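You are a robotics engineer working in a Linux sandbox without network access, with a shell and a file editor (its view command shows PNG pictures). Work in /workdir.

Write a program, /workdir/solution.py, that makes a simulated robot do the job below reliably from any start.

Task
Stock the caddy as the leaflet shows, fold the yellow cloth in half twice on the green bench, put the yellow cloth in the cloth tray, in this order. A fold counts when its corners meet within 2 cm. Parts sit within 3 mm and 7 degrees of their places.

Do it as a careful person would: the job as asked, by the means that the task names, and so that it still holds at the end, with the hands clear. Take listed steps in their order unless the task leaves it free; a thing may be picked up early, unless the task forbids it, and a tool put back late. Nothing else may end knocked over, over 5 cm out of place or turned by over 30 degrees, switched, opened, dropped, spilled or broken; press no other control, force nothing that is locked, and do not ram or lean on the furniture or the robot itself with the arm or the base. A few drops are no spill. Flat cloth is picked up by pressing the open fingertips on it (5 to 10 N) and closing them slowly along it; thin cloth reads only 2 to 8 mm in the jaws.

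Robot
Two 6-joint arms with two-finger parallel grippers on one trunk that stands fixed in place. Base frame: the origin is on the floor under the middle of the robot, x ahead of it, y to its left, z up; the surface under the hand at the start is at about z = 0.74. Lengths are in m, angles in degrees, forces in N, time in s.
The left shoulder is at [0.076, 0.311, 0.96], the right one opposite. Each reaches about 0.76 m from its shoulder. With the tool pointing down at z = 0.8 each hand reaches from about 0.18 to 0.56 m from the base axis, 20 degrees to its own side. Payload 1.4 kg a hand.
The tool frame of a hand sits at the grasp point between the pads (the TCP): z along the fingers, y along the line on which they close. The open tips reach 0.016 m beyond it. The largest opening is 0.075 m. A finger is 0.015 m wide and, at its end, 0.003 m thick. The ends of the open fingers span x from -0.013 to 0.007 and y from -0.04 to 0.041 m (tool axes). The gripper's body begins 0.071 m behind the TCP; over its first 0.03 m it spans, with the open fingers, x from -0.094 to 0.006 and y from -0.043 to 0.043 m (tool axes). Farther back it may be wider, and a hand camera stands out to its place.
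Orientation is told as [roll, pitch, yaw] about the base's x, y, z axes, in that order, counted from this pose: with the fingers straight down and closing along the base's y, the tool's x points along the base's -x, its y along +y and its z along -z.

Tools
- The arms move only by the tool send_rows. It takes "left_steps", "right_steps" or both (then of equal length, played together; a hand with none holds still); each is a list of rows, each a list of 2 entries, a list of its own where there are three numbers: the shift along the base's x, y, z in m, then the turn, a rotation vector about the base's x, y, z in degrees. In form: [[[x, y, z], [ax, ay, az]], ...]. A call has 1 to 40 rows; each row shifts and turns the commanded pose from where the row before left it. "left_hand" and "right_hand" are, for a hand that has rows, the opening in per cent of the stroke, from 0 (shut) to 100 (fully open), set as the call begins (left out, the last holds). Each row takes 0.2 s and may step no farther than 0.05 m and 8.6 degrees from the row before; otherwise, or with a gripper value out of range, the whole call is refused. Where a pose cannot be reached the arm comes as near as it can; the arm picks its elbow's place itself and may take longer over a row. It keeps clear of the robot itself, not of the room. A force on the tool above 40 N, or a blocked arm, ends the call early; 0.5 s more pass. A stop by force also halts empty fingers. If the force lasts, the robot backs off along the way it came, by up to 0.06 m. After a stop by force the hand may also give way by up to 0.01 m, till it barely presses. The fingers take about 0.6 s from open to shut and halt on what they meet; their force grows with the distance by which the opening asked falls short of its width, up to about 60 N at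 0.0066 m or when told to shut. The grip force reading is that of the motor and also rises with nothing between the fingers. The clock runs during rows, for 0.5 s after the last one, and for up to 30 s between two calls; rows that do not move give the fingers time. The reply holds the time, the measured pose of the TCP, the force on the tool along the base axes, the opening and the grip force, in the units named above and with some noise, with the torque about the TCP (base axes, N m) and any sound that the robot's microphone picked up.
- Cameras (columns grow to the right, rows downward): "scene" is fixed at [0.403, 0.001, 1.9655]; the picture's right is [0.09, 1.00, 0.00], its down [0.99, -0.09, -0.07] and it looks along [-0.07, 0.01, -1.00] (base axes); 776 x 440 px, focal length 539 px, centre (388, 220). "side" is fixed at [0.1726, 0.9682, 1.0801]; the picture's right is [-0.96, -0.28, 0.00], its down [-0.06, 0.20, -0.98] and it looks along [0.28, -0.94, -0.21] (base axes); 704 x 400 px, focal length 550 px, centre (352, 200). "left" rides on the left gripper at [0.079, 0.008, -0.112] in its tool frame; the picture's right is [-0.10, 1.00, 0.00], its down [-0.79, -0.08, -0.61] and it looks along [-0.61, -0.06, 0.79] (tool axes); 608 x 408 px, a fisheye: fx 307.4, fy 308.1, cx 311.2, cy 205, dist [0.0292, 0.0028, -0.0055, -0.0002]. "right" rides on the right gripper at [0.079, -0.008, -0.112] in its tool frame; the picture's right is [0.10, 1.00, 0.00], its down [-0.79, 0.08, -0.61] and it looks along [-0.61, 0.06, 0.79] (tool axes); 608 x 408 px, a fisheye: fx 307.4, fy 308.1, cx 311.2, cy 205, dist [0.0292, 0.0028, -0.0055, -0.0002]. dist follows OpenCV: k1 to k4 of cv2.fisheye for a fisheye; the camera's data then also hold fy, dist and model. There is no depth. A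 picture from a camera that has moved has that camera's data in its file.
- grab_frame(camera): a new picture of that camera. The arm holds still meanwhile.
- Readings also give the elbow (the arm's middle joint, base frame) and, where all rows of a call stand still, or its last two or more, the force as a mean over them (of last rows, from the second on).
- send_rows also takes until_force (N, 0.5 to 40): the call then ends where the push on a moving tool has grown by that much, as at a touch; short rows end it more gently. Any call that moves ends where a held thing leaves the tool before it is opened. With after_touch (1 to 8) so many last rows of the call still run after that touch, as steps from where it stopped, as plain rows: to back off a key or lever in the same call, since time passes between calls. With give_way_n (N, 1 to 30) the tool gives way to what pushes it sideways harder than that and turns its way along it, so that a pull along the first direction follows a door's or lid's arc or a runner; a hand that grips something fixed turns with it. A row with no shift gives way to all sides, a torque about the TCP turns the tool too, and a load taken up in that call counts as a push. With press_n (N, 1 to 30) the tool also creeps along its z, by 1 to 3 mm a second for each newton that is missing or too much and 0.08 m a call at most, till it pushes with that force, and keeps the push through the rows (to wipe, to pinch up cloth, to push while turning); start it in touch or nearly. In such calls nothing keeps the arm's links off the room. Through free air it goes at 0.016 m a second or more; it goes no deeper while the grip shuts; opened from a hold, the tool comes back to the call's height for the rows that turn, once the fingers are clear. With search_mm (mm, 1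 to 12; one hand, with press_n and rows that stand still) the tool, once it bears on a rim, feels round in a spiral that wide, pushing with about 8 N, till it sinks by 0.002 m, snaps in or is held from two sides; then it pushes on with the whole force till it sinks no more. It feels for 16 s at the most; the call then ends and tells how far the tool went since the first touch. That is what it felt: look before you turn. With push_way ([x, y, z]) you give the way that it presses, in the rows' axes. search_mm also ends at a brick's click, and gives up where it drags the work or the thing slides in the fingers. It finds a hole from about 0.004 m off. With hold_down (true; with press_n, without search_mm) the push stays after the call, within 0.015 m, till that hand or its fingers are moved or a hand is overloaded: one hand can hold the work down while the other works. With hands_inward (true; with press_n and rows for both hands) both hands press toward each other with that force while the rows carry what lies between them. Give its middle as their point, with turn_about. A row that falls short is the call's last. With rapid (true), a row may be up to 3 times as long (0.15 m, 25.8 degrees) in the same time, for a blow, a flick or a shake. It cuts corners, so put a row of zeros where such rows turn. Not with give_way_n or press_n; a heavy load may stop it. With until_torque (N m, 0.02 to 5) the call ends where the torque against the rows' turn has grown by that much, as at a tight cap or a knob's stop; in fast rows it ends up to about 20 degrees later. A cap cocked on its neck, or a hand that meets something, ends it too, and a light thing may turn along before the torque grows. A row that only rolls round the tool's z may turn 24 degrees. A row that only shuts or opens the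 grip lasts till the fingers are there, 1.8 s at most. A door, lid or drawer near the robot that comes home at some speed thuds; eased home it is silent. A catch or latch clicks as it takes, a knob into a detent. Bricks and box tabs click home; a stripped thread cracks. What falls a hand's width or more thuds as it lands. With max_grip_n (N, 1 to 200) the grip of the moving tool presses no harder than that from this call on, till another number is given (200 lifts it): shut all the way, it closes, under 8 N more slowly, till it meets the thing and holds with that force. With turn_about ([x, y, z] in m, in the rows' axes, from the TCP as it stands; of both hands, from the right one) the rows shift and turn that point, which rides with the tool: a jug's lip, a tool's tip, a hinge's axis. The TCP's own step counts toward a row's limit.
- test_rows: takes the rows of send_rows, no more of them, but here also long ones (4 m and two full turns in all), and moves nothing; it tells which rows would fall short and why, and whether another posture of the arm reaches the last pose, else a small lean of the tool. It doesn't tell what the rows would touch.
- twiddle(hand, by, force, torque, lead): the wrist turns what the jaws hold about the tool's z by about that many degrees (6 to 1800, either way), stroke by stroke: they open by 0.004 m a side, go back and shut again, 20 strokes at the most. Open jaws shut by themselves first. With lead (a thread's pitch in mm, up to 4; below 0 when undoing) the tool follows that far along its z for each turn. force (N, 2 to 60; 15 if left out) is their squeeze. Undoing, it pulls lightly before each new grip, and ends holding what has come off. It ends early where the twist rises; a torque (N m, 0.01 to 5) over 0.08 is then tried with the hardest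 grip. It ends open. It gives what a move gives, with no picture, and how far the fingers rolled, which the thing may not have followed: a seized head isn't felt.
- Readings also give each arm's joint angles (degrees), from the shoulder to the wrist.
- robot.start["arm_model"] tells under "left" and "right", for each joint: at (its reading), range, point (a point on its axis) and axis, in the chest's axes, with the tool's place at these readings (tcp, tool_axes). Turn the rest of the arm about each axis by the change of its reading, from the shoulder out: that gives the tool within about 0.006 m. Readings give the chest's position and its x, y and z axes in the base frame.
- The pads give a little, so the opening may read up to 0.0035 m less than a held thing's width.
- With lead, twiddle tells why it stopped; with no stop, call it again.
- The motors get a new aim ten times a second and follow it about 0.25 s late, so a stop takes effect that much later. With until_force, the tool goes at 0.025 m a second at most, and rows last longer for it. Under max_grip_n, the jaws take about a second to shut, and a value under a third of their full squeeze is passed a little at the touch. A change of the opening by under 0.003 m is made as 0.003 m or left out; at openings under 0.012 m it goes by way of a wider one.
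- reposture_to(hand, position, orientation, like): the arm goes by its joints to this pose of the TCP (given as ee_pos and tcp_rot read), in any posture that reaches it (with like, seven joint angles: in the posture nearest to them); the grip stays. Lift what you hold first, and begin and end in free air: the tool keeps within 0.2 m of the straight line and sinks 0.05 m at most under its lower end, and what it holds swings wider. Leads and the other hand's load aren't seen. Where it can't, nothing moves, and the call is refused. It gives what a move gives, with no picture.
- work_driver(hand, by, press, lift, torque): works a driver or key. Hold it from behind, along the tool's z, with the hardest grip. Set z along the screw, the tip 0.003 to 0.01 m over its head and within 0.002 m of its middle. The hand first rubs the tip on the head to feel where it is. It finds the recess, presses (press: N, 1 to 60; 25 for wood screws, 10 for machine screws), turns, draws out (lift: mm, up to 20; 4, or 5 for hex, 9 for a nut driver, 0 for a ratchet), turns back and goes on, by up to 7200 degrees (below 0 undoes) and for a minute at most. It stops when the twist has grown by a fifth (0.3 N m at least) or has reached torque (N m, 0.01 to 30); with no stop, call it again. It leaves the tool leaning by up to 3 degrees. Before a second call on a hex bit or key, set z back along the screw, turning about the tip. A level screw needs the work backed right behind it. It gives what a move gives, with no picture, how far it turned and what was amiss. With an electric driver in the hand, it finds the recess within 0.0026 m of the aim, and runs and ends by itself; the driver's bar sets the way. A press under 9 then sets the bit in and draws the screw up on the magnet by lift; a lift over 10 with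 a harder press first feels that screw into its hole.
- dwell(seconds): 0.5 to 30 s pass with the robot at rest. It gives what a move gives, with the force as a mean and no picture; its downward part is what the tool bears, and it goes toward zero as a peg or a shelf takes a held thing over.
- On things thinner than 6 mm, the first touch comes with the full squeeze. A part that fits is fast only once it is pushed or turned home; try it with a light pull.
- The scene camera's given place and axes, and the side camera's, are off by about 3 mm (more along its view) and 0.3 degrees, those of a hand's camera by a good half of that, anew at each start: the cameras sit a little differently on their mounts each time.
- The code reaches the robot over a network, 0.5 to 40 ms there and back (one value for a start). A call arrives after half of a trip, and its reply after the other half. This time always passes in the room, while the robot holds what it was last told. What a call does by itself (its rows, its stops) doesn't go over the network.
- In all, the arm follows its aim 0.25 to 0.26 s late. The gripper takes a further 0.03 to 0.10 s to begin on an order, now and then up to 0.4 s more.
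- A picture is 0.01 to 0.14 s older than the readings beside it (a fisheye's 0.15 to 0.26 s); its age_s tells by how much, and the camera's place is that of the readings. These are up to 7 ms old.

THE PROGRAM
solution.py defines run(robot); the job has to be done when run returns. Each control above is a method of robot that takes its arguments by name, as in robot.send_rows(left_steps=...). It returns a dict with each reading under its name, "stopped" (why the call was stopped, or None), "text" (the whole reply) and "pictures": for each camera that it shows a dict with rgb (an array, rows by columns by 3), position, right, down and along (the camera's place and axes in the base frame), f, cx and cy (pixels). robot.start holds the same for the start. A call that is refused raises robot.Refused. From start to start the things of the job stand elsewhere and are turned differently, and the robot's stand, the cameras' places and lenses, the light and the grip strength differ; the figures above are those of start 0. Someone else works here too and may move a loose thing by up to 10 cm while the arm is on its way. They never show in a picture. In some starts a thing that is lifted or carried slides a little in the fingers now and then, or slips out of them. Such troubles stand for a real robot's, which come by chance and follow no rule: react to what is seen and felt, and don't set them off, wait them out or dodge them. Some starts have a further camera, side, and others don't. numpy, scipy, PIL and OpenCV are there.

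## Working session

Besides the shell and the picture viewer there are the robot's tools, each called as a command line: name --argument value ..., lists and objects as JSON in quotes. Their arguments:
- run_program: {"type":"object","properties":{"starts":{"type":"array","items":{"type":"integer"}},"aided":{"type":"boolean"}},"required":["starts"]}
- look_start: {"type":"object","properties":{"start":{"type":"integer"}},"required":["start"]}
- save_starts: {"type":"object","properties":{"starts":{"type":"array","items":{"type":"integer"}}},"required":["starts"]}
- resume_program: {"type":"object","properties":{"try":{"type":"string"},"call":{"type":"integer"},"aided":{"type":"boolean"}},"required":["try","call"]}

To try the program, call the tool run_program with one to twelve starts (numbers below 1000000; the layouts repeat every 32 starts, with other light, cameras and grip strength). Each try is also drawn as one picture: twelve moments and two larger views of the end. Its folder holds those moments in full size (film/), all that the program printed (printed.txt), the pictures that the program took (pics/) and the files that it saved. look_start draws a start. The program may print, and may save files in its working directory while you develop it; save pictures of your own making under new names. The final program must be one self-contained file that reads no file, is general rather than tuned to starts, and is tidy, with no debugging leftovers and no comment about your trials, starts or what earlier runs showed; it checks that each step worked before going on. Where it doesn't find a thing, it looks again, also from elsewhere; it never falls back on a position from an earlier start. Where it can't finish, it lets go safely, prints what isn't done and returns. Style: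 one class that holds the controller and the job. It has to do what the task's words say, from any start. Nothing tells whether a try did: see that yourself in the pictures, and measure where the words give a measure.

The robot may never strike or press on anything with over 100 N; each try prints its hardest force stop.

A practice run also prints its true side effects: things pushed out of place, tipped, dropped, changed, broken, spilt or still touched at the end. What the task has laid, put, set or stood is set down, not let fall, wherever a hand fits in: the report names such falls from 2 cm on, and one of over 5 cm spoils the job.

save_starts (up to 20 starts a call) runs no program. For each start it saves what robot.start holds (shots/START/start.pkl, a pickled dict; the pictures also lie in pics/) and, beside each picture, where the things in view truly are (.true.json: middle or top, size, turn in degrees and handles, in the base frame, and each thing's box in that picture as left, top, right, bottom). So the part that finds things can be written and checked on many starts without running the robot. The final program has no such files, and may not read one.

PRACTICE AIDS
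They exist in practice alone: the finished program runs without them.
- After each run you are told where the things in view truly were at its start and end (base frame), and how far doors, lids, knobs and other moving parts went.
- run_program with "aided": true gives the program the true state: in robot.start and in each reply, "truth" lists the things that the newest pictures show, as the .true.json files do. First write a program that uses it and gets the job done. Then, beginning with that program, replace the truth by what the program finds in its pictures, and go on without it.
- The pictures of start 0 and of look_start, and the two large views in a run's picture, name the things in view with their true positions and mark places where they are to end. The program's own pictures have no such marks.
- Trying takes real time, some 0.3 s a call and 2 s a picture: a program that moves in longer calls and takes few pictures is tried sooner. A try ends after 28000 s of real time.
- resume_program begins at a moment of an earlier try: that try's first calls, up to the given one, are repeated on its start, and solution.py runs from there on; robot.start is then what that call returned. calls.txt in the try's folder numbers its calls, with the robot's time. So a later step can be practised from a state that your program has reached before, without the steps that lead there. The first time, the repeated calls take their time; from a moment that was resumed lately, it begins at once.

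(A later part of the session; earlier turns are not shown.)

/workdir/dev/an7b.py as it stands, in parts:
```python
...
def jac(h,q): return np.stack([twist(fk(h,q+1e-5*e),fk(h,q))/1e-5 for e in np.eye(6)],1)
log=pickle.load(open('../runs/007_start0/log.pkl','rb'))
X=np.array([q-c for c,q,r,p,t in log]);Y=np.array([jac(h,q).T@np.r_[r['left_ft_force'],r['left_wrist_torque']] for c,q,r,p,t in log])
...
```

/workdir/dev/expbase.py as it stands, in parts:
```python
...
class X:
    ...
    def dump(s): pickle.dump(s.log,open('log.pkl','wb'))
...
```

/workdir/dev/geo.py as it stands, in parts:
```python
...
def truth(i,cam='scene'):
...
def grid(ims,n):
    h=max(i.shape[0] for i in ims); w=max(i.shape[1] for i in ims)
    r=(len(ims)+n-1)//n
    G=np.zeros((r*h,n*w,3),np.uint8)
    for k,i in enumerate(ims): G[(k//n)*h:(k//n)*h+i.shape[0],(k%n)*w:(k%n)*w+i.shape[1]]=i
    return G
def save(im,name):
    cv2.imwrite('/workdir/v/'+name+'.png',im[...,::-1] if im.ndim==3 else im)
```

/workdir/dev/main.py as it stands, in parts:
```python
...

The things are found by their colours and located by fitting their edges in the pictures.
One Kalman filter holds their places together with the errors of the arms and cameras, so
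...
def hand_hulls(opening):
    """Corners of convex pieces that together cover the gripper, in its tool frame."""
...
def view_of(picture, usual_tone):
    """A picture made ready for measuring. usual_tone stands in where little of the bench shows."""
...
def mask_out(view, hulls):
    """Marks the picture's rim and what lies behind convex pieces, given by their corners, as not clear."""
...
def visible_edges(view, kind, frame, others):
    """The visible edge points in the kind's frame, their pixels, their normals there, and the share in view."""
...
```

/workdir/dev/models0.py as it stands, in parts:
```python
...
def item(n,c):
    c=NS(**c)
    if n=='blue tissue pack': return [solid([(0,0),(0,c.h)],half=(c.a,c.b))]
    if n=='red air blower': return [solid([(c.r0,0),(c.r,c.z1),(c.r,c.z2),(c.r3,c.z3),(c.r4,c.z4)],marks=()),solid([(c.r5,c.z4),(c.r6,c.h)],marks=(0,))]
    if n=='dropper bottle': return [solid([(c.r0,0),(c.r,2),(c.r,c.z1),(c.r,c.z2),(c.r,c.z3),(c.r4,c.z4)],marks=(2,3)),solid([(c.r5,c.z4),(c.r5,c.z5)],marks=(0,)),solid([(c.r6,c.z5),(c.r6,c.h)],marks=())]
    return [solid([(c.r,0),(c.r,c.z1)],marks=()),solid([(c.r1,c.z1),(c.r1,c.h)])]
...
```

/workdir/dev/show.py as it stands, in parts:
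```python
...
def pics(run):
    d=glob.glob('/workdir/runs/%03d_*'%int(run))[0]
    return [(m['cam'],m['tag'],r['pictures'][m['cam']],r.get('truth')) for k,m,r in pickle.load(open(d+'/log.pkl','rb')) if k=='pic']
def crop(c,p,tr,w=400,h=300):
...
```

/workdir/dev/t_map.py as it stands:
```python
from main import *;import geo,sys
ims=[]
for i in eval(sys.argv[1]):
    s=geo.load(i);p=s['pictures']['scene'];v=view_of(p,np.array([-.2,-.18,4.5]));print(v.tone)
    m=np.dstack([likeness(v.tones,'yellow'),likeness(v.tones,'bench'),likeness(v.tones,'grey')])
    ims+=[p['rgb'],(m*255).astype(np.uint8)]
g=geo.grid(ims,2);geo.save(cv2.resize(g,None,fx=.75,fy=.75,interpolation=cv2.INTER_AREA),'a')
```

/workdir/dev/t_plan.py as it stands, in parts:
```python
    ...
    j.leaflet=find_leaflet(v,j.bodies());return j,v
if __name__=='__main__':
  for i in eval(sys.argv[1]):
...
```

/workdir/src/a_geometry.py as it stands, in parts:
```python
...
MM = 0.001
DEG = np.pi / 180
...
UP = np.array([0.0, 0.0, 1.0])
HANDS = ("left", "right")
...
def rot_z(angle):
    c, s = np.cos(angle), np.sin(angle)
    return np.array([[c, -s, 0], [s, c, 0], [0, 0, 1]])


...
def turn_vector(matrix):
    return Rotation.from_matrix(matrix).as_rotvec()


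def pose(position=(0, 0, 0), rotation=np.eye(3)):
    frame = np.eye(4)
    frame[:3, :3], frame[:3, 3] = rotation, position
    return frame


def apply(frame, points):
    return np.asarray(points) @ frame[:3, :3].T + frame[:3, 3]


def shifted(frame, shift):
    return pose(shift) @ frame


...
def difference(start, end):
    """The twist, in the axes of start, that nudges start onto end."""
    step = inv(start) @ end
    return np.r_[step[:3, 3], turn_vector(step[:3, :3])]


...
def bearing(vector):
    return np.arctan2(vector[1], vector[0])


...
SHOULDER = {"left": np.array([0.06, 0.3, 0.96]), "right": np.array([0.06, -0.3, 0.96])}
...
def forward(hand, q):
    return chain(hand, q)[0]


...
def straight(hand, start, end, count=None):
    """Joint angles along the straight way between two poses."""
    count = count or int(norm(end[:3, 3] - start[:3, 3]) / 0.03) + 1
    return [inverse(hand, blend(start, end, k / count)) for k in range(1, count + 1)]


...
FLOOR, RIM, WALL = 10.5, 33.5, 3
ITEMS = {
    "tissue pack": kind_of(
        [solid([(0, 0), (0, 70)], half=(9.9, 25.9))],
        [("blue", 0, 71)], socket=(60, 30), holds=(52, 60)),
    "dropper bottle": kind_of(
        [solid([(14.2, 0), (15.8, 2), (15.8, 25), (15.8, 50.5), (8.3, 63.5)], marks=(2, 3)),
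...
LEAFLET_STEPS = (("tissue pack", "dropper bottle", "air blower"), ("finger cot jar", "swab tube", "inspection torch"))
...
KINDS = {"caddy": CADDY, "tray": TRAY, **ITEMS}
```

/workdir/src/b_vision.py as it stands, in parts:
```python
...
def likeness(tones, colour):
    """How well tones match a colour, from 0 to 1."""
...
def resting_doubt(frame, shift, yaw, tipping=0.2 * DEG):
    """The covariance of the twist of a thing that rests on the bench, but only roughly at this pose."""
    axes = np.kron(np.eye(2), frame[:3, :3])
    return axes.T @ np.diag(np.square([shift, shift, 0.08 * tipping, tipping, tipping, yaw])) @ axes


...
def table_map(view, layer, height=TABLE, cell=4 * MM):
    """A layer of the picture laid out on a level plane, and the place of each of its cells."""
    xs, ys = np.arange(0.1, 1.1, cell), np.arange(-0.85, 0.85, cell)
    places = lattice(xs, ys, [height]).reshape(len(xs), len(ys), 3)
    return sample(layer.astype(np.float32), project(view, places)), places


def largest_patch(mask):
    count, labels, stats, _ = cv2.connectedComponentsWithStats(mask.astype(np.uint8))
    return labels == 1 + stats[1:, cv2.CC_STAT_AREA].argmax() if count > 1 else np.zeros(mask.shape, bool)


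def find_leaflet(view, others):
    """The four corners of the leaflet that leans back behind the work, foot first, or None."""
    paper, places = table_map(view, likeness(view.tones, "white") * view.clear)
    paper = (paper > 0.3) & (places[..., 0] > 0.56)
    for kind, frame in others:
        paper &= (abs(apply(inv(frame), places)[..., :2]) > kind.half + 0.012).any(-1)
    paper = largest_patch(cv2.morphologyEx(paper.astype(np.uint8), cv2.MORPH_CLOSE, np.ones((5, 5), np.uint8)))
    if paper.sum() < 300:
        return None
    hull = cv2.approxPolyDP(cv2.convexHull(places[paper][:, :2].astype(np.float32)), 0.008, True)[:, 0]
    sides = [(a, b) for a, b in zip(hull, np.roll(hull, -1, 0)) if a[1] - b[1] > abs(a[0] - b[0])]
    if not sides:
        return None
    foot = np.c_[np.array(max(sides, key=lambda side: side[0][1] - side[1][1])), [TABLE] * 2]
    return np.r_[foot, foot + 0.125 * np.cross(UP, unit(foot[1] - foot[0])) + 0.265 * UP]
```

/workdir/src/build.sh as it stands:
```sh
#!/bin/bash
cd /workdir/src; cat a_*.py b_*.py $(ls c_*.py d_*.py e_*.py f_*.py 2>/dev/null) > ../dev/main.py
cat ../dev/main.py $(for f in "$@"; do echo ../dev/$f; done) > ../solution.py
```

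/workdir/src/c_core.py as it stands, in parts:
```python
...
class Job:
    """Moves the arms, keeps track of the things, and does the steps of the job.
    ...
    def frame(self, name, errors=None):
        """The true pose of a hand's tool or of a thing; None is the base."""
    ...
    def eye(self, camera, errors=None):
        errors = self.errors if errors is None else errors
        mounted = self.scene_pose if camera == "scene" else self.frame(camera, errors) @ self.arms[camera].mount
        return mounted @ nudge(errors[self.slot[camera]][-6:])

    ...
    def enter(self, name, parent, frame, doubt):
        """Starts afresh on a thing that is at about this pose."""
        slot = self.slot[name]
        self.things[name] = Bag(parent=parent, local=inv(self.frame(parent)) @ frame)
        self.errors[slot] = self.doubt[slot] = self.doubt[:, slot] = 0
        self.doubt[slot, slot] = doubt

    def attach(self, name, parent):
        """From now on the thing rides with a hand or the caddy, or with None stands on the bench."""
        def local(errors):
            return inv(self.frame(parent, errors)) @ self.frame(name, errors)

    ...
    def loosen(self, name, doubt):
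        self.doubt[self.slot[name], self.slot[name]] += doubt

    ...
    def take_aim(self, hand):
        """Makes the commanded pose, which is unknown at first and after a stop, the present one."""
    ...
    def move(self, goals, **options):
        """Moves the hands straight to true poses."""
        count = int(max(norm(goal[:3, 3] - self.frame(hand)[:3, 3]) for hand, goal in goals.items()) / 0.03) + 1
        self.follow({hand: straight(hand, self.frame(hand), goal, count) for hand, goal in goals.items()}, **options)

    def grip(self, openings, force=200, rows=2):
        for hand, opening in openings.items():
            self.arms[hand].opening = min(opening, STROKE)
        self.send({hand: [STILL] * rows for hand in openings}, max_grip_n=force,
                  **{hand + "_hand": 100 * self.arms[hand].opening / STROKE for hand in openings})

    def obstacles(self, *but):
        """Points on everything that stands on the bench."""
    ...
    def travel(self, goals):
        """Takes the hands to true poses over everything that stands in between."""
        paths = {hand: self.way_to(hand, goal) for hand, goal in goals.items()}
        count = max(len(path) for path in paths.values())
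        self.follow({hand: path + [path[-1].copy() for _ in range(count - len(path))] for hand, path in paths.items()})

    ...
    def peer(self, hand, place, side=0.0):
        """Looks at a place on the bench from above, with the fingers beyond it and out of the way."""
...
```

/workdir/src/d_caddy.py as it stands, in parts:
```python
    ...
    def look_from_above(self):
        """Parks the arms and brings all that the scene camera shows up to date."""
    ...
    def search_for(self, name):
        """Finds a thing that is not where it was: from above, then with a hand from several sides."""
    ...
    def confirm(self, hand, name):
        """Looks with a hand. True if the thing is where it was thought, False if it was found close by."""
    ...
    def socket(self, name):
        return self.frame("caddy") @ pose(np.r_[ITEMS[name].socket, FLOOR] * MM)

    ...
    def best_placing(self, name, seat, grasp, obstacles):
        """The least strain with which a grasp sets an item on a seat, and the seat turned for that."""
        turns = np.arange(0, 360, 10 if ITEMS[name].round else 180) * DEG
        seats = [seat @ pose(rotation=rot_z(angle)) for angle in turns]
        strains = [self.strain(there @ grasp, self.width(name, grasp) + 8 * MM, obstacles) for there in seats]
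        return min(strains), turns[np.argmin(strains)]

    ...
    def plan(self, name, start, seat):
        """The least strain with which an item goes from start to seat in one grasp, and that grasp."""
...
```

```bash
cd /workdir/src; python3 - <<'E'
s=open('b_vision.py').read()
s=s.replace('''    paper = (paper > 0.3) & (places[..., 0] > 0.56)
''','''    bench = largest_patch(table_map(view, likeness(view.tones, "bench"))[0] > 0.5).astype(np.uint8)
    cv2.fillConvexPoly(bench, cv2.convexHull(cv2.findNonZero(bench)), 1)
    paper = (paper > 0.3) & (places[..., 0] > 0.56) & (bench > 0)
''')
open('b_vision.py','w').write(s)
E
cat >> d_caddy.py <<'E'

    # ---- stocking the caddy

    def held(self, name):
        """The left tool's pose in the frame of an item."""
        return inv(self.frame(name)) @ self.frame("left")

    def pick(self, name, grasp):
        """Takes an item off the bench. False if it has moved meanwhile, so that the grasp must be chosen anew."""
        def goal(height):
            return shifted(self.frame(name) @ grasp, height * UP)

        width, planned = self.width(name, grasp), goal(0)
        self.grip({"left": width + 16 * MM})
        self.travel({"left": goal(0.075)})
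        for height in (0.04, 0.0):
            if not self.confirm("left", name) or norm(goal(0)[:3, 3] - planned[:3, 3]) > 0.012:
                return False
            self.move({"left": goal(height)}, pace=0.015)
        for _ in range(3):
            if name not in self.look("left"):
                raise RuntimeError(f"the {name} is not between the fingers")
            if norm(goal(0)[:3, 3] - self.frame("left")[:3, 3]) < 3.5 * MM:
                break
            self.move({"left": goal(0)})
        self.grip({"left": 0}, force=GRIP_FORCE, rows=5)
        if abs(self.arms["left"].gap - width) > 6 * MM:
            raise RuntimeError(f"the fingers did not close on the {name}")
        self.attach(name, "left")
        closing = self.held(name)[:3, 1]
        self.things[name].local[1, 3] -= apply(inv(self.held(name)), self.held(name)[2, 3] * UP)[1]
        self.loosen(name, np.diag(np.square([0.5 * MM] * 3 + [1.5 * DEG] * 2 + [2 * DEG * (not ITEMS[name].round)]))
                    + np.outer(*[np.r_[closing * 2 * MM, 0, 0, 0]] * 2))
        self.look("left")
        self.move({"left": shifted(self.frame("left"), 0.03 * UP)}, pace=0.015)
        self.check_hold(name)
        return True

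    def check_hold(self, name):
        """Looks with the left hand and makes sure that it still holds the item."""
        if self.arms["left"].gap < ITEMS[name].half.min() or name not in self.look("left") and name not in self.look("left"):
            raise RuntimeError(f"the {name} has slipped")
E
cat > ../dev/dbg.py <<'E'


import pickle,time,traceback
np.set_printoptions(precision=1,suppress=True,linewidth=220)
TN={'caddy':'caddy','tray':'cloth tray','tissue pack':'blue tissue pack','dropper bottle':'dropper bottle','air blower':'red air blower','finger cot jar':'finger cot jar','swab tube':'swab tube','inspection torch':'purple inspection torch'}
class Tap:
    def __init__(s,robot): s.r=robot;s.start=robot.start;s.Refused=robot.Refused;s.log=[('start',{},robot.start)];s.truth={};s.time=0;s.n=0
    def __getattr__(s,k):
        def f(**kw):
            r=getattr(s.r,k)(**kw);s.log.append((k,kw,r));s.time=r.get('time',s.time);s.n+=1
            for t in r.get('truth') or []:
                if t['name']!='cloth tray' or 'top' in t: s.truth[t['name']]=t
            if k!='test_rows':
                ex=[l for l in r['text'].split('\n') if k!='grab_frame' and (not l.startswith(('left_','right_','chest','time')))]
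                if ex or r['stopped']: print('    TEXT',k,r['stopped'],ex)
            return r
        return f
class Dbg(Job):
    def say(s,*a): print('[%d %.0f]'%(s.robot.n,s.robot.time),*a)
    def measure(s,camera,name,extra=None):
        f=Job.measure(s,camera,name,extra)
        if f is not None: s.notes.append('%s%s %.2f/%.2f/%.1f'%(name[:3],'' if name in s.view.seen else '!',f.edges,f.colours,f.surprise))
        return f
    notes=[]
    def look(s,camera):
        s.notes=[];t=time.time();r=Job.look(s,camera);s.say('look',camera,'%.1fs'%(time.time()-t),'; '.join(s.notes))
        s.robot.log.append(('state',dict(camera=camera,eye=s.eye(camera),frames={n:s.frame(n) for n in [*HANDS,*s.things]},seen=r,leaflet=s.leaflet,gap={h:s.arms[h].gap for h in HANDS},parents={n:t.parent for n,t in s.things.items()}),None));return r
    def find(s,name,near=None,lying=False):
        s.notes=[];r=Job.find(s,name,near,lying);s.say('find',name,near is not None,lying,r,s.frame(name)[:3,3]*1000 if r else '',s.notes);return r
    def follow(s,paths,**kw):
        Job.follow(s,paths,**kw)
        if VERBOSE: s.say('  move',*['%s %s err %s'%(h,s.frame(h)[:3,3]*1000,(s.frame(h)[:3,3]-forward(h,p[-1])[:3,3])*1000) for h,p in paths.items()])
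    def terr(s,n):
        t=s.robot.truth.get(TN[n])
        if t is None: return None
        return (apply(s.frame(n),KINDS[n].height/2*UP)-t.get('centre',t.get('top')))*1000
VERBOSE=False
def run(robot):
    tap=Tap(robot);j=Dbg(tap)
    try: experiment(j)
    except Exception: traceback.print_exc(file=__import__('sys').stdout)
    finally: pickle.dump(tap.log,open('log.pkl','wb'))
E
sed -i 's/^STILL = .*/&\nGRIP_FORCE = 25/' c_core.py
cat > ../dev/x1.py <<'E'
VERBOSE=True
def experiment(j):
    for h in HANDS: j.take_aim(h)
    j.look_from_above();print(j.leaflet)
    for side in (.3,-.3): j.peer('left',j.frame('caddy')[:3,3],side)
    for n in KINDS:
        if n not in j.things: j.search_for(n)
        print(n,j.terr(n))
    D=(RIM-FLOOR)*MM
    for step in LEAFLET_STEPS:
        for n in sorted(step,key=lambda n:-norm((j.socket(n)[:3,3]-SHOULDER['left'])[:2])):
            while True:
                p=j.plan(n,j.frame(n),j.socket(n));j.say('=====',n,p.strain,np.arccos(-p.grasp[2,2])/DEG)
                if j.pick(n,p.grasp): break
            j.say('held',difference(p.grasp,j.held(n))/np.array([MM]*3+[DEG]*3),'gap',j.arms['left'].gap,j.terr(n))
            _,a=j.best_placing(n,j.socket(n),j.held(n),j.obstacles(n,'caddy'))
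            seat=lambda:j.socket(n)@pose(rotation=rot_z(a))
            goal=lambda z:shifted(seat(),z*UP)@j.held(n)
            def rep(tag):
                e=j.frame(n)[:3,3]-seat()[:3,3];az=bearing(seat()[:3,3]-SHOULDER['left']);e=rot_z(-az)@e
                j.say(tag,'rad/tan/z',e*1000-[0,0,23],'rot',rot_z(-az)@turn_vector(j.frame(n)[:3,:3]@seat()[:3,:3].T)/DEG,'F',j.arms['left'].force,'true err item-caddy',j.terr(n)-j.terr('caddy'),'held',difference(p.grasp,j.held(n))/np.array([MM]*3+[DEG]*3));return e
            j.travel({'left':goal(D+.03)})
            while not j.confirm('left','caddy'): j.travel({'left':goal(D+.03)})
            rep('hover')
            for k in range(6):
                j.move({'left':goal(D+.004)},pace=.012);j.look('left');rep('above')
                j.move({'left':goal(D-.009)},pace=.006);j.look('left');e=rep('down')
                if e[2]<D-.004: break
                j.move({'left':goal(D+.012)},pace=.012)
            j.move({'left':goal(-.002)},pace=.008);j.look('left');rep('floor')
            j.grip({'left':j.width(n,p.grasp)+8*MM},rows=3)
            j.enter(n,'caddy',seat(),resting_doubt(seat(),.7*MM,.01*DEG))
            j.move({'left':shifted(j.frame('left'),.06*UP)},pace=.015);j.look('left')
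    j.look_from_above()
E
./build.sh dbg.py x1.py; cd ../dev; python3 t_plan.py "[15,28,19]"
```

```text
15 0.5  | tis   1.1 t20 | dro   1.0 t20 | air   0.5 t20 | fin   1.9 t28 | swa   0.8 t28 | ins   0.7 t20 [[0.75, 0.25], [0.71, -0.17]]
28 0.6  | tis   0.7 t20 | dro   0.5 t20 | air   0.4 t20 | fin   2.0 t28 | swa   0.6 t20 | ins   0.3 t20 [[0.72, -0.15], [0.86, -0.59]]
19 0.3  | air   2.0 t54 | dro   2.2 t48 | tis   inf t-1 | ins   1.0 t35 | swa   0.8 t35 | fin   1.4 t35 [[0.9, 0.39], [0.86, -0.03]]
```

run_program --starts '[0]' --aided true

```text
start 0: the program ran to its end; ended at 2 s after 2 calls; force stops 0; side effects: none; picture: runs/008_start0/film.png
truly, at the start (base frame, m): caddy middle [0.508, 0.238, 0.757], turned 108.0 degrees; blue tissue pack middle [0.32, 0.267, 0.775], turned -176.0 degrees; red air blower middle [0.333, 0.189, 0.797], turned 102.0 degrees; dropper bottle middle [0.339, 0.366, 0.787], turned -124.0 degrees; purple inspection torch middle [0.305, 0.123, 0.775], turned 41.0 degrees; swab tube middle [0.27, 0.195, 0.779], turned -106.0 degrees; finger cot jar middle [0.382, 0.081, 0.77], turned 83.0 degrees; yellow cloth middle [0.419, -0.131, 0.742], its own corners [[0.257, 0.002, 0.741], [0.287, -0.293, 0.741], [0.579, -0.248, 0.741], [0.553, 0.018, 0.741]], 95% lying open; green bench top [0.58, -0.1, 0.74], turned 90.0 degrees; cloth tray top [0.423, -0.43, 0.744], turned 53.0 degrees
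truly, at the end (base frame, m): caddy middle [0.508, 0.238, 0.757], turned 108.0 degrees; blue tissue pack middle [0.32, 0.267, 0.775], turned -176.0 degrees; red air blower middle [0.333, 0.189, 0.797], turned 102.0 degrees; dropper bottle middle [0.339, 0.366, 0.787], turned -124.0 degrees; purple inspection torch middle [0.305, 0.123, 0.775], turned 41.0 degrees; swab tube middle [0.27, 0.195, 0.779], turned -106.0 degrees; finger cot jar middle [0.382, 0.081, 0.77], turned 83.0 degrees; yellow cloth middle [0.419, -0.131, 0.742], its own corners [[0.257, 0.002, 0.741], [0.287, -0.293, 0.741], [0.579, -0.248, 0.741], [0.553, 0.018, 0.741]], 95% lying open; green bench top [0.58, -0.1, 0.74], turned 90.0 degrees; cloth tray top [0.423, -0.43, 0.744], turned 53.0 degrees
Traceback (most recent call last):
  File "solution.py", line 1159, in run
    try: experiment(j)
         ~~~~~~~~~~^^^
  File "solution.py", line 1165, in experiment
    j.look_from_above();print(j.leaflet)
    ~~~~~~~~~~~~~~~~~^^
  File "solution.py", line 986, in look_from_above
    self.park(*HANDS)
    ~~~~~~~~~^^^^^^^^
  File "solution.py", line 970, in park
    self.travel({hand: pose(SHOULDER[hand] + 0.27 * heading_vector(headings[hand]) + 0.04 * UP,
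    ~~~~~~~~~~~^^^^^^^^^^^^^^^^^^^^^^^^^^^^^^^^^^^^^^^^^^^^^^^^^^^^^^^^^^^^^^^^^^^^^^^^^^^^^^^^
  File "solution.py", line 963, in travel
    paths = {hand: self.way_to(hand, goal) for hand, goal in goals.items()}
                   ~~~~~~~~~~~^^^^^^^^^^^^
  File "solution.py", line 955, in way_to
    best = spare, (straight(hand, start, ends[0]) * (height > start[2, 3]) + list(across[1:])
                   ~~~~~~~~~~~~~~~~~~~~~~~~~~~~~~~^~~~~~~~~~~~~~~~~~~~~~~~
TypeError: can't multiply sequence by non-int of type 'numpy.bool'
```

```bash
cd /workdir/src; python3 - <<'E'
s=open('c_core.py').read()
s=s.replace('''                best = spare, (straight(hand, start, ends[0]) * (height > start[2, 3]) + list(across[1:])
                               + straight(hand, ends[1], goal) * (height > goal[2, 3]))
''','''                rise = straight(hand, start, ends[0]) if height > start[2, 3] else []
                descent = straight(hand, ends[1], goal) if height > goal[2, 3] else []
                best = spare, rise + list(across[1:]) + descent
''')
open('c_core.py','w').write(s)
E
./build.sh dbg.py x1.py; cd ../dev; python3 t_map.py "[28,15]"
```

```text
[-0.20339584 -0.18679094  4.9199033 ]
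[-0.18864965 -0.2162242   4.646378  ]
```

View /workdir/v/a.png

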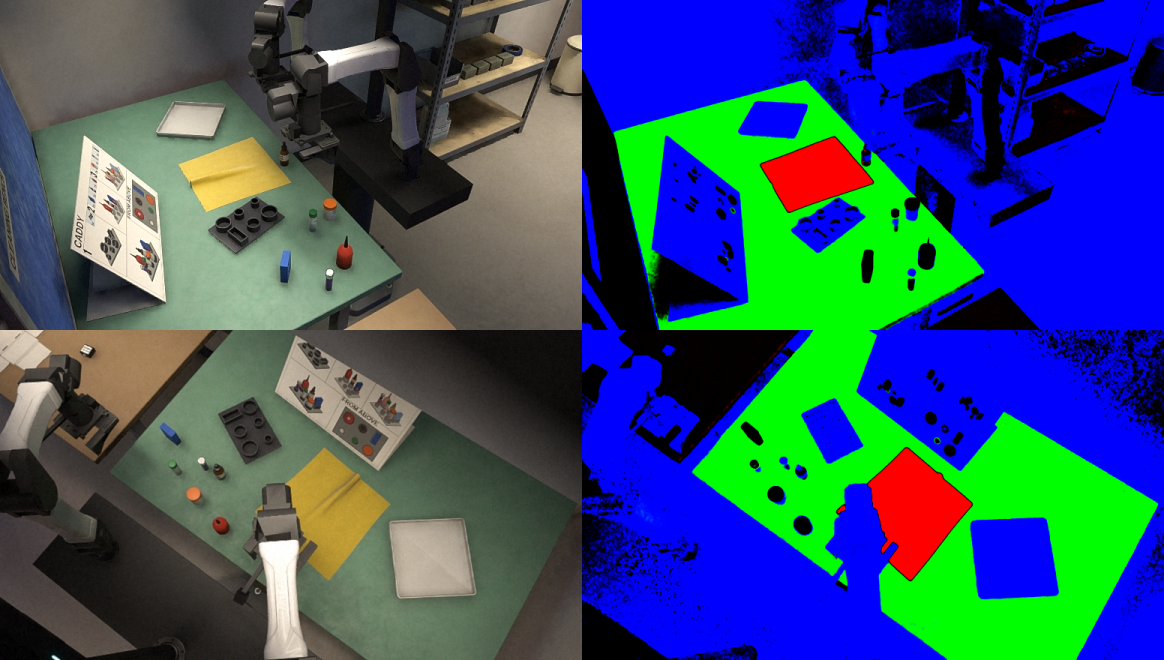

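run_program --starts '[0]' --aided true

```text
start 0: the program ran to its end; ended at 32 s after 16 calls; force stops 0; side effects: ck blower is still touched; picture: runs/009_start0/film.png
truly, at the start (base frame, m): caddy middle [0.508, 0.238, 0.757], turned 108.0 degrees; blue tissue pack middle [0.32, 0.267, 0.775], turned -176.0 degrees; red air blower middle [0.333, 0.189, 0.797], turned 102.0 degrees; dropper bottle middle [0.339, 0.366, 0.787], turned -124.0 degrees; purple inspection torch middle [0.305, 0.123, 0.775], turned 41.0 degrees; swab tube middle [0.27, 0.195, 0.779], turned -106.0 degrees; finger cot jar middle [0.382, 0.081, 0.77], turned 83.0 degrees; yellow cloth middle [0.419, -0.131, 0.742], its own corners [[0.257, 0.002, 0.741], [0.287, -0.293, 0.741], [0.579, -0.248, 0.741], [0.553, 0.018, 0.741]], 95% lying open; green bench top [0.58, -0.1, 0.74], turned 90.0 degrees; cloth tray top [0.423, -0.43, 0.744], turned 53.0 degrees
truly, at the end (base frame, m): caddy middle [0.508, 0.238, 0.757], turned 108.0 degrees; blue tissue pack middle [0.32, 0.267, 0.775], turned -176.0 degrees; red air blower middle [0.332, 0.188, 0.798], turned 103.0 degrees; dropper bottle middle [0.339, 0.366, 0.787], turned -124.0 degrees; purple inspection torch middle [0.305, 0.123, 0.775], turned 41.0 degrees; swab tube middle [0.27, 0.195, 0.779], turned -106.0 degrees; finger cot jar middle [0.382, 0.081, 0.77], turned 83.0 degrees; yellow cloth middle [0.419, -0.131, 0.742], its own corners [[0.257, 0.002, 0.741], [0.287, -0.293, 0.741], [0.579, -0.248, 0.741], [0.553, 0.018, 0.741]], 95% lying open; green bench top [0.58, -0.1, 0.74], turned 90.0 degrees; cloth tray top [0.423, -0.43, 0.744], turned 53.0 degrees; caddy leaflet middle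 [0.743, 0.067, 0.873], turned -96.0 degrees; cloth tray middle [0.423, -0.43, 0.751], turned -127.0 degrees
']
[4 9] find finger cot jar False False True [378.5  83.6 740. ] ['fin 0.93/0.75/1.3']
[4 9] find swab tube False False True [265.2 196.9 740. ] ['swa 0.77/0.57/0.6']
[4 9] find inspection torch False False True [302.3 126.2 740. ] ['ins 0.91/1.00/0.6']
[[ 0.7  0.3  0.7]
 [ 0.6 -0.1  0.7]
 [ 0.8  0.3  1. ]
 [ 0.7 -0.1  1. ]]
    TEXT send_rows None ["left joints allow a turn about the tool's z of: [120.0, -120.0]"]
[5 17]   move left [562.2 383.6 939.2] err [ 1.4 -0.2 -0.8]
[6 17] look left 2.0s 
    TEXT send_rows None ["left joints allow a turn about the tool's z of: [120.0, -120.0]"]
[7 21]   move left [521.   86.8 938.4] err [ 0.3  0.4 -1.6]
[8 21] look left 1.6s tra 0.68/0.73/0.9
caddy [-4.4  2.3 -0.3]
tray [-3.9  2.   7. ]
tissue pack [-4.1  2.1 -0. ]
dropper bottle [-4.1  2.7  0.5]
air blower [-4.2  2.7  0.5]
finger cot jar [-4.   2.5  0. ]
swab tube [-5.2  1.9 -0. ]
inspection torch [-2.9  3.4 -0. ]
[8 21] ===== air blower 0.4036496259395205 10.000000000000012
    TEXT send_rows None ["left joints allow a turn about the tool's z of: [120.0, -120.0]"]
    TEXT send_rows None ["left joints allow a turn about the tool's z of: [110.0, -130.0]"]
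[10 25]   move left [329.5 190.4 870. ] err [ 0.6 -1.3  1. ]
[11 25] look left 1.6s cad 0.73/0.81/2.5; tra 0.73/0.66/2.0; tis 0.94/1.00/1.8; dro 0.92/0.48/0.6; air 0.93/0.93/1.2; fin 0.83/0.46/0.6; swa 0.80/0.54/0.7; ins 0.85/0.74/2.3
    TEXT send_rows None ["left joints allow a turn about the tool's z of: [110.0, -130.0]"]
[12 27]   move left [329.3 190.6 834.8] err [0.2 0.5 0.8]
[13 27] look left 2.9s cad 0.75/0.79/1.4; tra 0.78/0.56/1.7; tis 0.94/1.00/1.3; dro 0.82/0.51/1.0; air 0.94/0.94/0.6; swa 0.73/0.74/0.2; ins 0.88/0.77/0.9
    TEXT send_rows None ["left joints allow a turn about the tool's z of: [110.0, -130.0]"]
[14 29]   move left [329.7 190.4 793. ] err [ 0.4  0.6 -1. ]
[15 29] look left 1.8s cad 0.75/0.68/0.9; tra 0.77/0.40/1.4; tis 0.94/0.98/1.2; dro! 0.77/0.09/0.9; air 0.87/0.93/0.7; swa 0.72/0.66/1.0; ins 0.86/0.80/0.4
    TEXT send_rows None ["left joints allow a turn about the tool's z of: [110.0, -130.0]"]
Traceback (most recent call last):
  File "solution.py", line 1160, in run
    try: experiment(j)
         ~~~~~~~~~~^^^
  File "solution.py", line 1176, in experiment
    if j.pick(n,p.grasp): break
       ~~~~~~^^^^^^^^^^^
  File "solution.py", line 1106, in pick
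    raise RuntimeError(f"the fingers did not close on the {name}")
RuntimeError: the fingers did not close on the air blower
```

```bash
cd /workdir/dev; cat > ov.py <<'E'
from main import *;import geo,sys,glob,pickle
def load(run): return pickle.load(open(glob.glob('/workdir/runs/%03d_*'%int(run))[0]+'/log.pkl','rb'))
def looks(log):
    out=[];n=0
    for k,kw,r in log:
        if k not in('state','start'): n+=1
        if k=='grab_frame': pic=r['pictures'][kw['camera']];tr=r.get('truth');m=n
        if k=='state': out.append((m,pic,kw,tr))
    return out
def draw(pic,st,k=1,dots=True,crop=None):
    v=view_of(pic,np.array([-.2,-.18,4.6],np.float32));v.pose=st['eye'];c=st['camera']
    if c in HANDS:
        own=hand_hulls(st['gap'][c]);mask_out(v,[apply(st['frames'][c],h) for h in own[:1]+own[3:]]+([] if st['leaflet'] is None else [st['leaflet']]))
    im=cv2.resize((255*(pic['rgb']/255.)**.8).astype(np.uint8),None,fx=k,fy=k,interpolation=cv2.INTER_CUBIC)
    if dots:
        m=cv2.resize(v.clear,None,fx=k,fy=k,interpolation=cv2.INTER_NEAREST);im[cv2.morphologyEx(m,cv2.MORPH_GRADIENT,np.ones((2,2)))>0]=(255,0,255)
        B={n:(KINDS[n],f) for n,f in st['frames'].items() if n in KINDS}
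        for n,(kd,f) in B.items():
            for u in visible_edges(v,kd,f,[b for m,b in B.items() if m!=n])[1]: cv2.circle(im,tuple(np.round((u+.5)*k-.5).astype(int)),0 if k<2 else 1,(0,255,255) if n in st['seen'] else (255,80,80),-1)
    if crop: im=im[int(crop[1]*k):int(crop[3]*k),int(crop[0]*k):int(crop[2]*k)]
    return im
if __name__=='__main__':
    L={m:(p,st) for m,p,st,tr in looks(load(sys.argv[1]))};ims=[];o=eval('dict(%s)'%(sys.argv[3] if len(sys.argv)>3 else ''));cols=o.pop('cols',2)
    for m in eval(sys.argv[2]):
        if m not in L: continue
        im=np.ascontiguousarray(draw(*L[m],**o));cv2.putText(im,str(m),(3,14),0,.5,(255,255,255),1);ims.append(im)
    g=geo.grid(ims,cols)
    if g.shape[1]>1300: g=cv2.resize(g,None,fx=1300/g.shape[1],fy=1300/g.shape[1],interpolation=cv2.INTER_AREA)
    geo.save(g,'a')
E
python3 ov.py 9 "[6,11,13,15]"; python3 - <<'E'
import pickle
log=pickle.load(open('/workdir/runs/009_start0/log.pkl','rb'));print(log[-1][1],log[-1][2]['text'])
E
head -8 ../runs/009_start0/printed.txt
```

```text
{'left_steps': [[[0.0, 0.0, 0.0], [0.0, 0.0, 0.0]], [[0.0, 0.0, 0.0], [0.0, 0.0, 0.0]], [[0.0, 0.0, 0.0], [0.0, 0.0, 0.0]], [[0.0, 0.0, 0.0], [0.0, 0.0, 0.0]], [[0.0, 0.0, 0.0], [0.0, 0.0, 0.0]]], 'max_grip_n': 25, 'left_hand': 0.0} time: 32.1
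left_ee_pos: [0.3317, 0.1858, 0.7909]
left_tcp_rot: [0.9, -10.4, -31.3]
left_ft_force: [0.2, -0.1, 4.6]
left_mean force: [0.05, 0.14, 3.51]
left_wrist_torque: [-0.11, 0.07, 0.01]
left_finger_gap: 0.0343
left_grip_force: 21.5
left_joint angles: [23.7, 20.0, 0.0, 126.9, 22.6, 89.6, -7.5]
left_elbow: [0.1612, 0.2559, 1.2081]
right_ee_pos: [0.1026, -0.5657, 0.9987]
right_tcp_rot: [-0.8, -15.0, -80.0]
right_ft_force: [0.2, -2.1, 0.3]
right_mean force: [0.79, -1.59, 0.95]
right_wrist_torque: [0.03, 0.04, -0.05]
right_finger_gap: 0.0749
right_grip_force: 0.1
right_joint angles: [-80.4, -4.9, 0.0, 104.3, 65.5, 90.7, -0.4]
right_elbow: [0.06, -0.298, 1.2231]
left joints allow a turn about the tool's z of: [110.0, -130.0]
chest position: [-0.0, 0.0001, 0.96]
chest axes: [[1.0, 0.0, 0.0001], [0.0, 1.0, 0.0], [-0.0001, 0.0, 1.0]]
    TEXT send_rows None ["left joints allow a turn about the tool's z of: [120.0, -120.0]", "right joints allow a turn about the tool's z of: [120.0, -120.0]"]
[3 9]   move left [108.6 565.4 999.8] err [ 1.7 -0.4 -0.2] right [ 105.2 -565.8  999.3] err [-1.7  0.1 -0.7]
[4 9] look scene 1.3s 
[4 9] find caddy False False True [503.5 238.6 740. ] ['cad 0.84/1.00/0.6']
[4 9] find tray False False True [ 418.5 -427.5  740. ] ['tra 0.73/1.00/0.8']
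[4 9] find tissue pack False False True [315.9 269.  740. ] ['tis 0.91/0.98/0.7']
[4 9] find dropper bottle False False True [334.8 368.8 740. ] ['dro 0.83/0.38/1.0']
[4 9] find air blower False False True [329.2 192.1 740. ] ['air 0.90/1.00/1.2']
```

View /workdir/v/a.png

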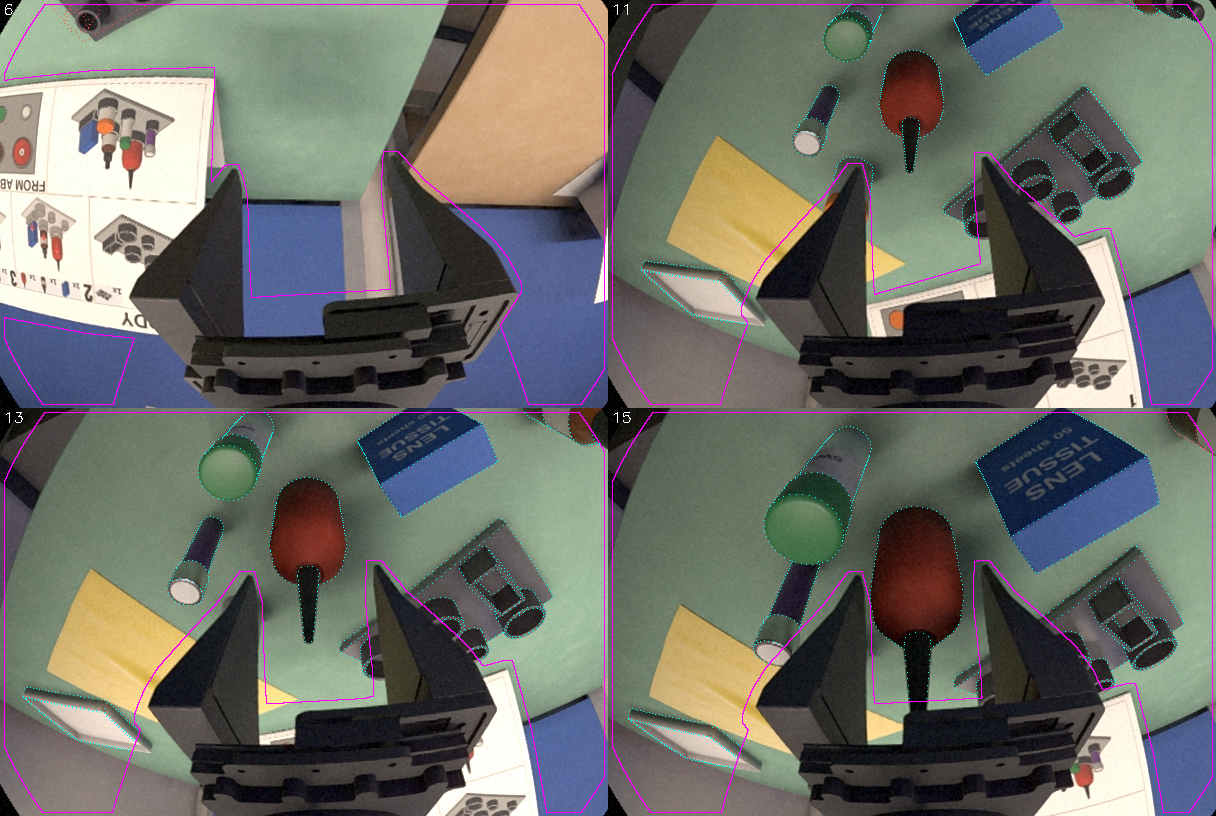

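```bash
cd /workdir; ls; ls src src/dev 2>/dev/null; cat src/build.sh; wc -l src/*.py
```

```text
dev
pics
runs
shots
solution.py
src
start0
v
src:
a_geometry.py
b_vision.py
build.sh
c_core.py
d_caddy.py
#!/bin/bash
cd /workdir/src; cat a_*.py b_*.py $(ls c_*.py d_*.py e_*.py f_*.py 2>/dev/null) > ../dev/main.py
cat ../dev/main.py $(for f in "$@"; do echo ../dev/$f; done) > ../solution.py
  373 src/a_geometry.py
  281 src/b_vision.py
  327 src/c_core.py
  139 src/d_caddy.py
 1120 total
```

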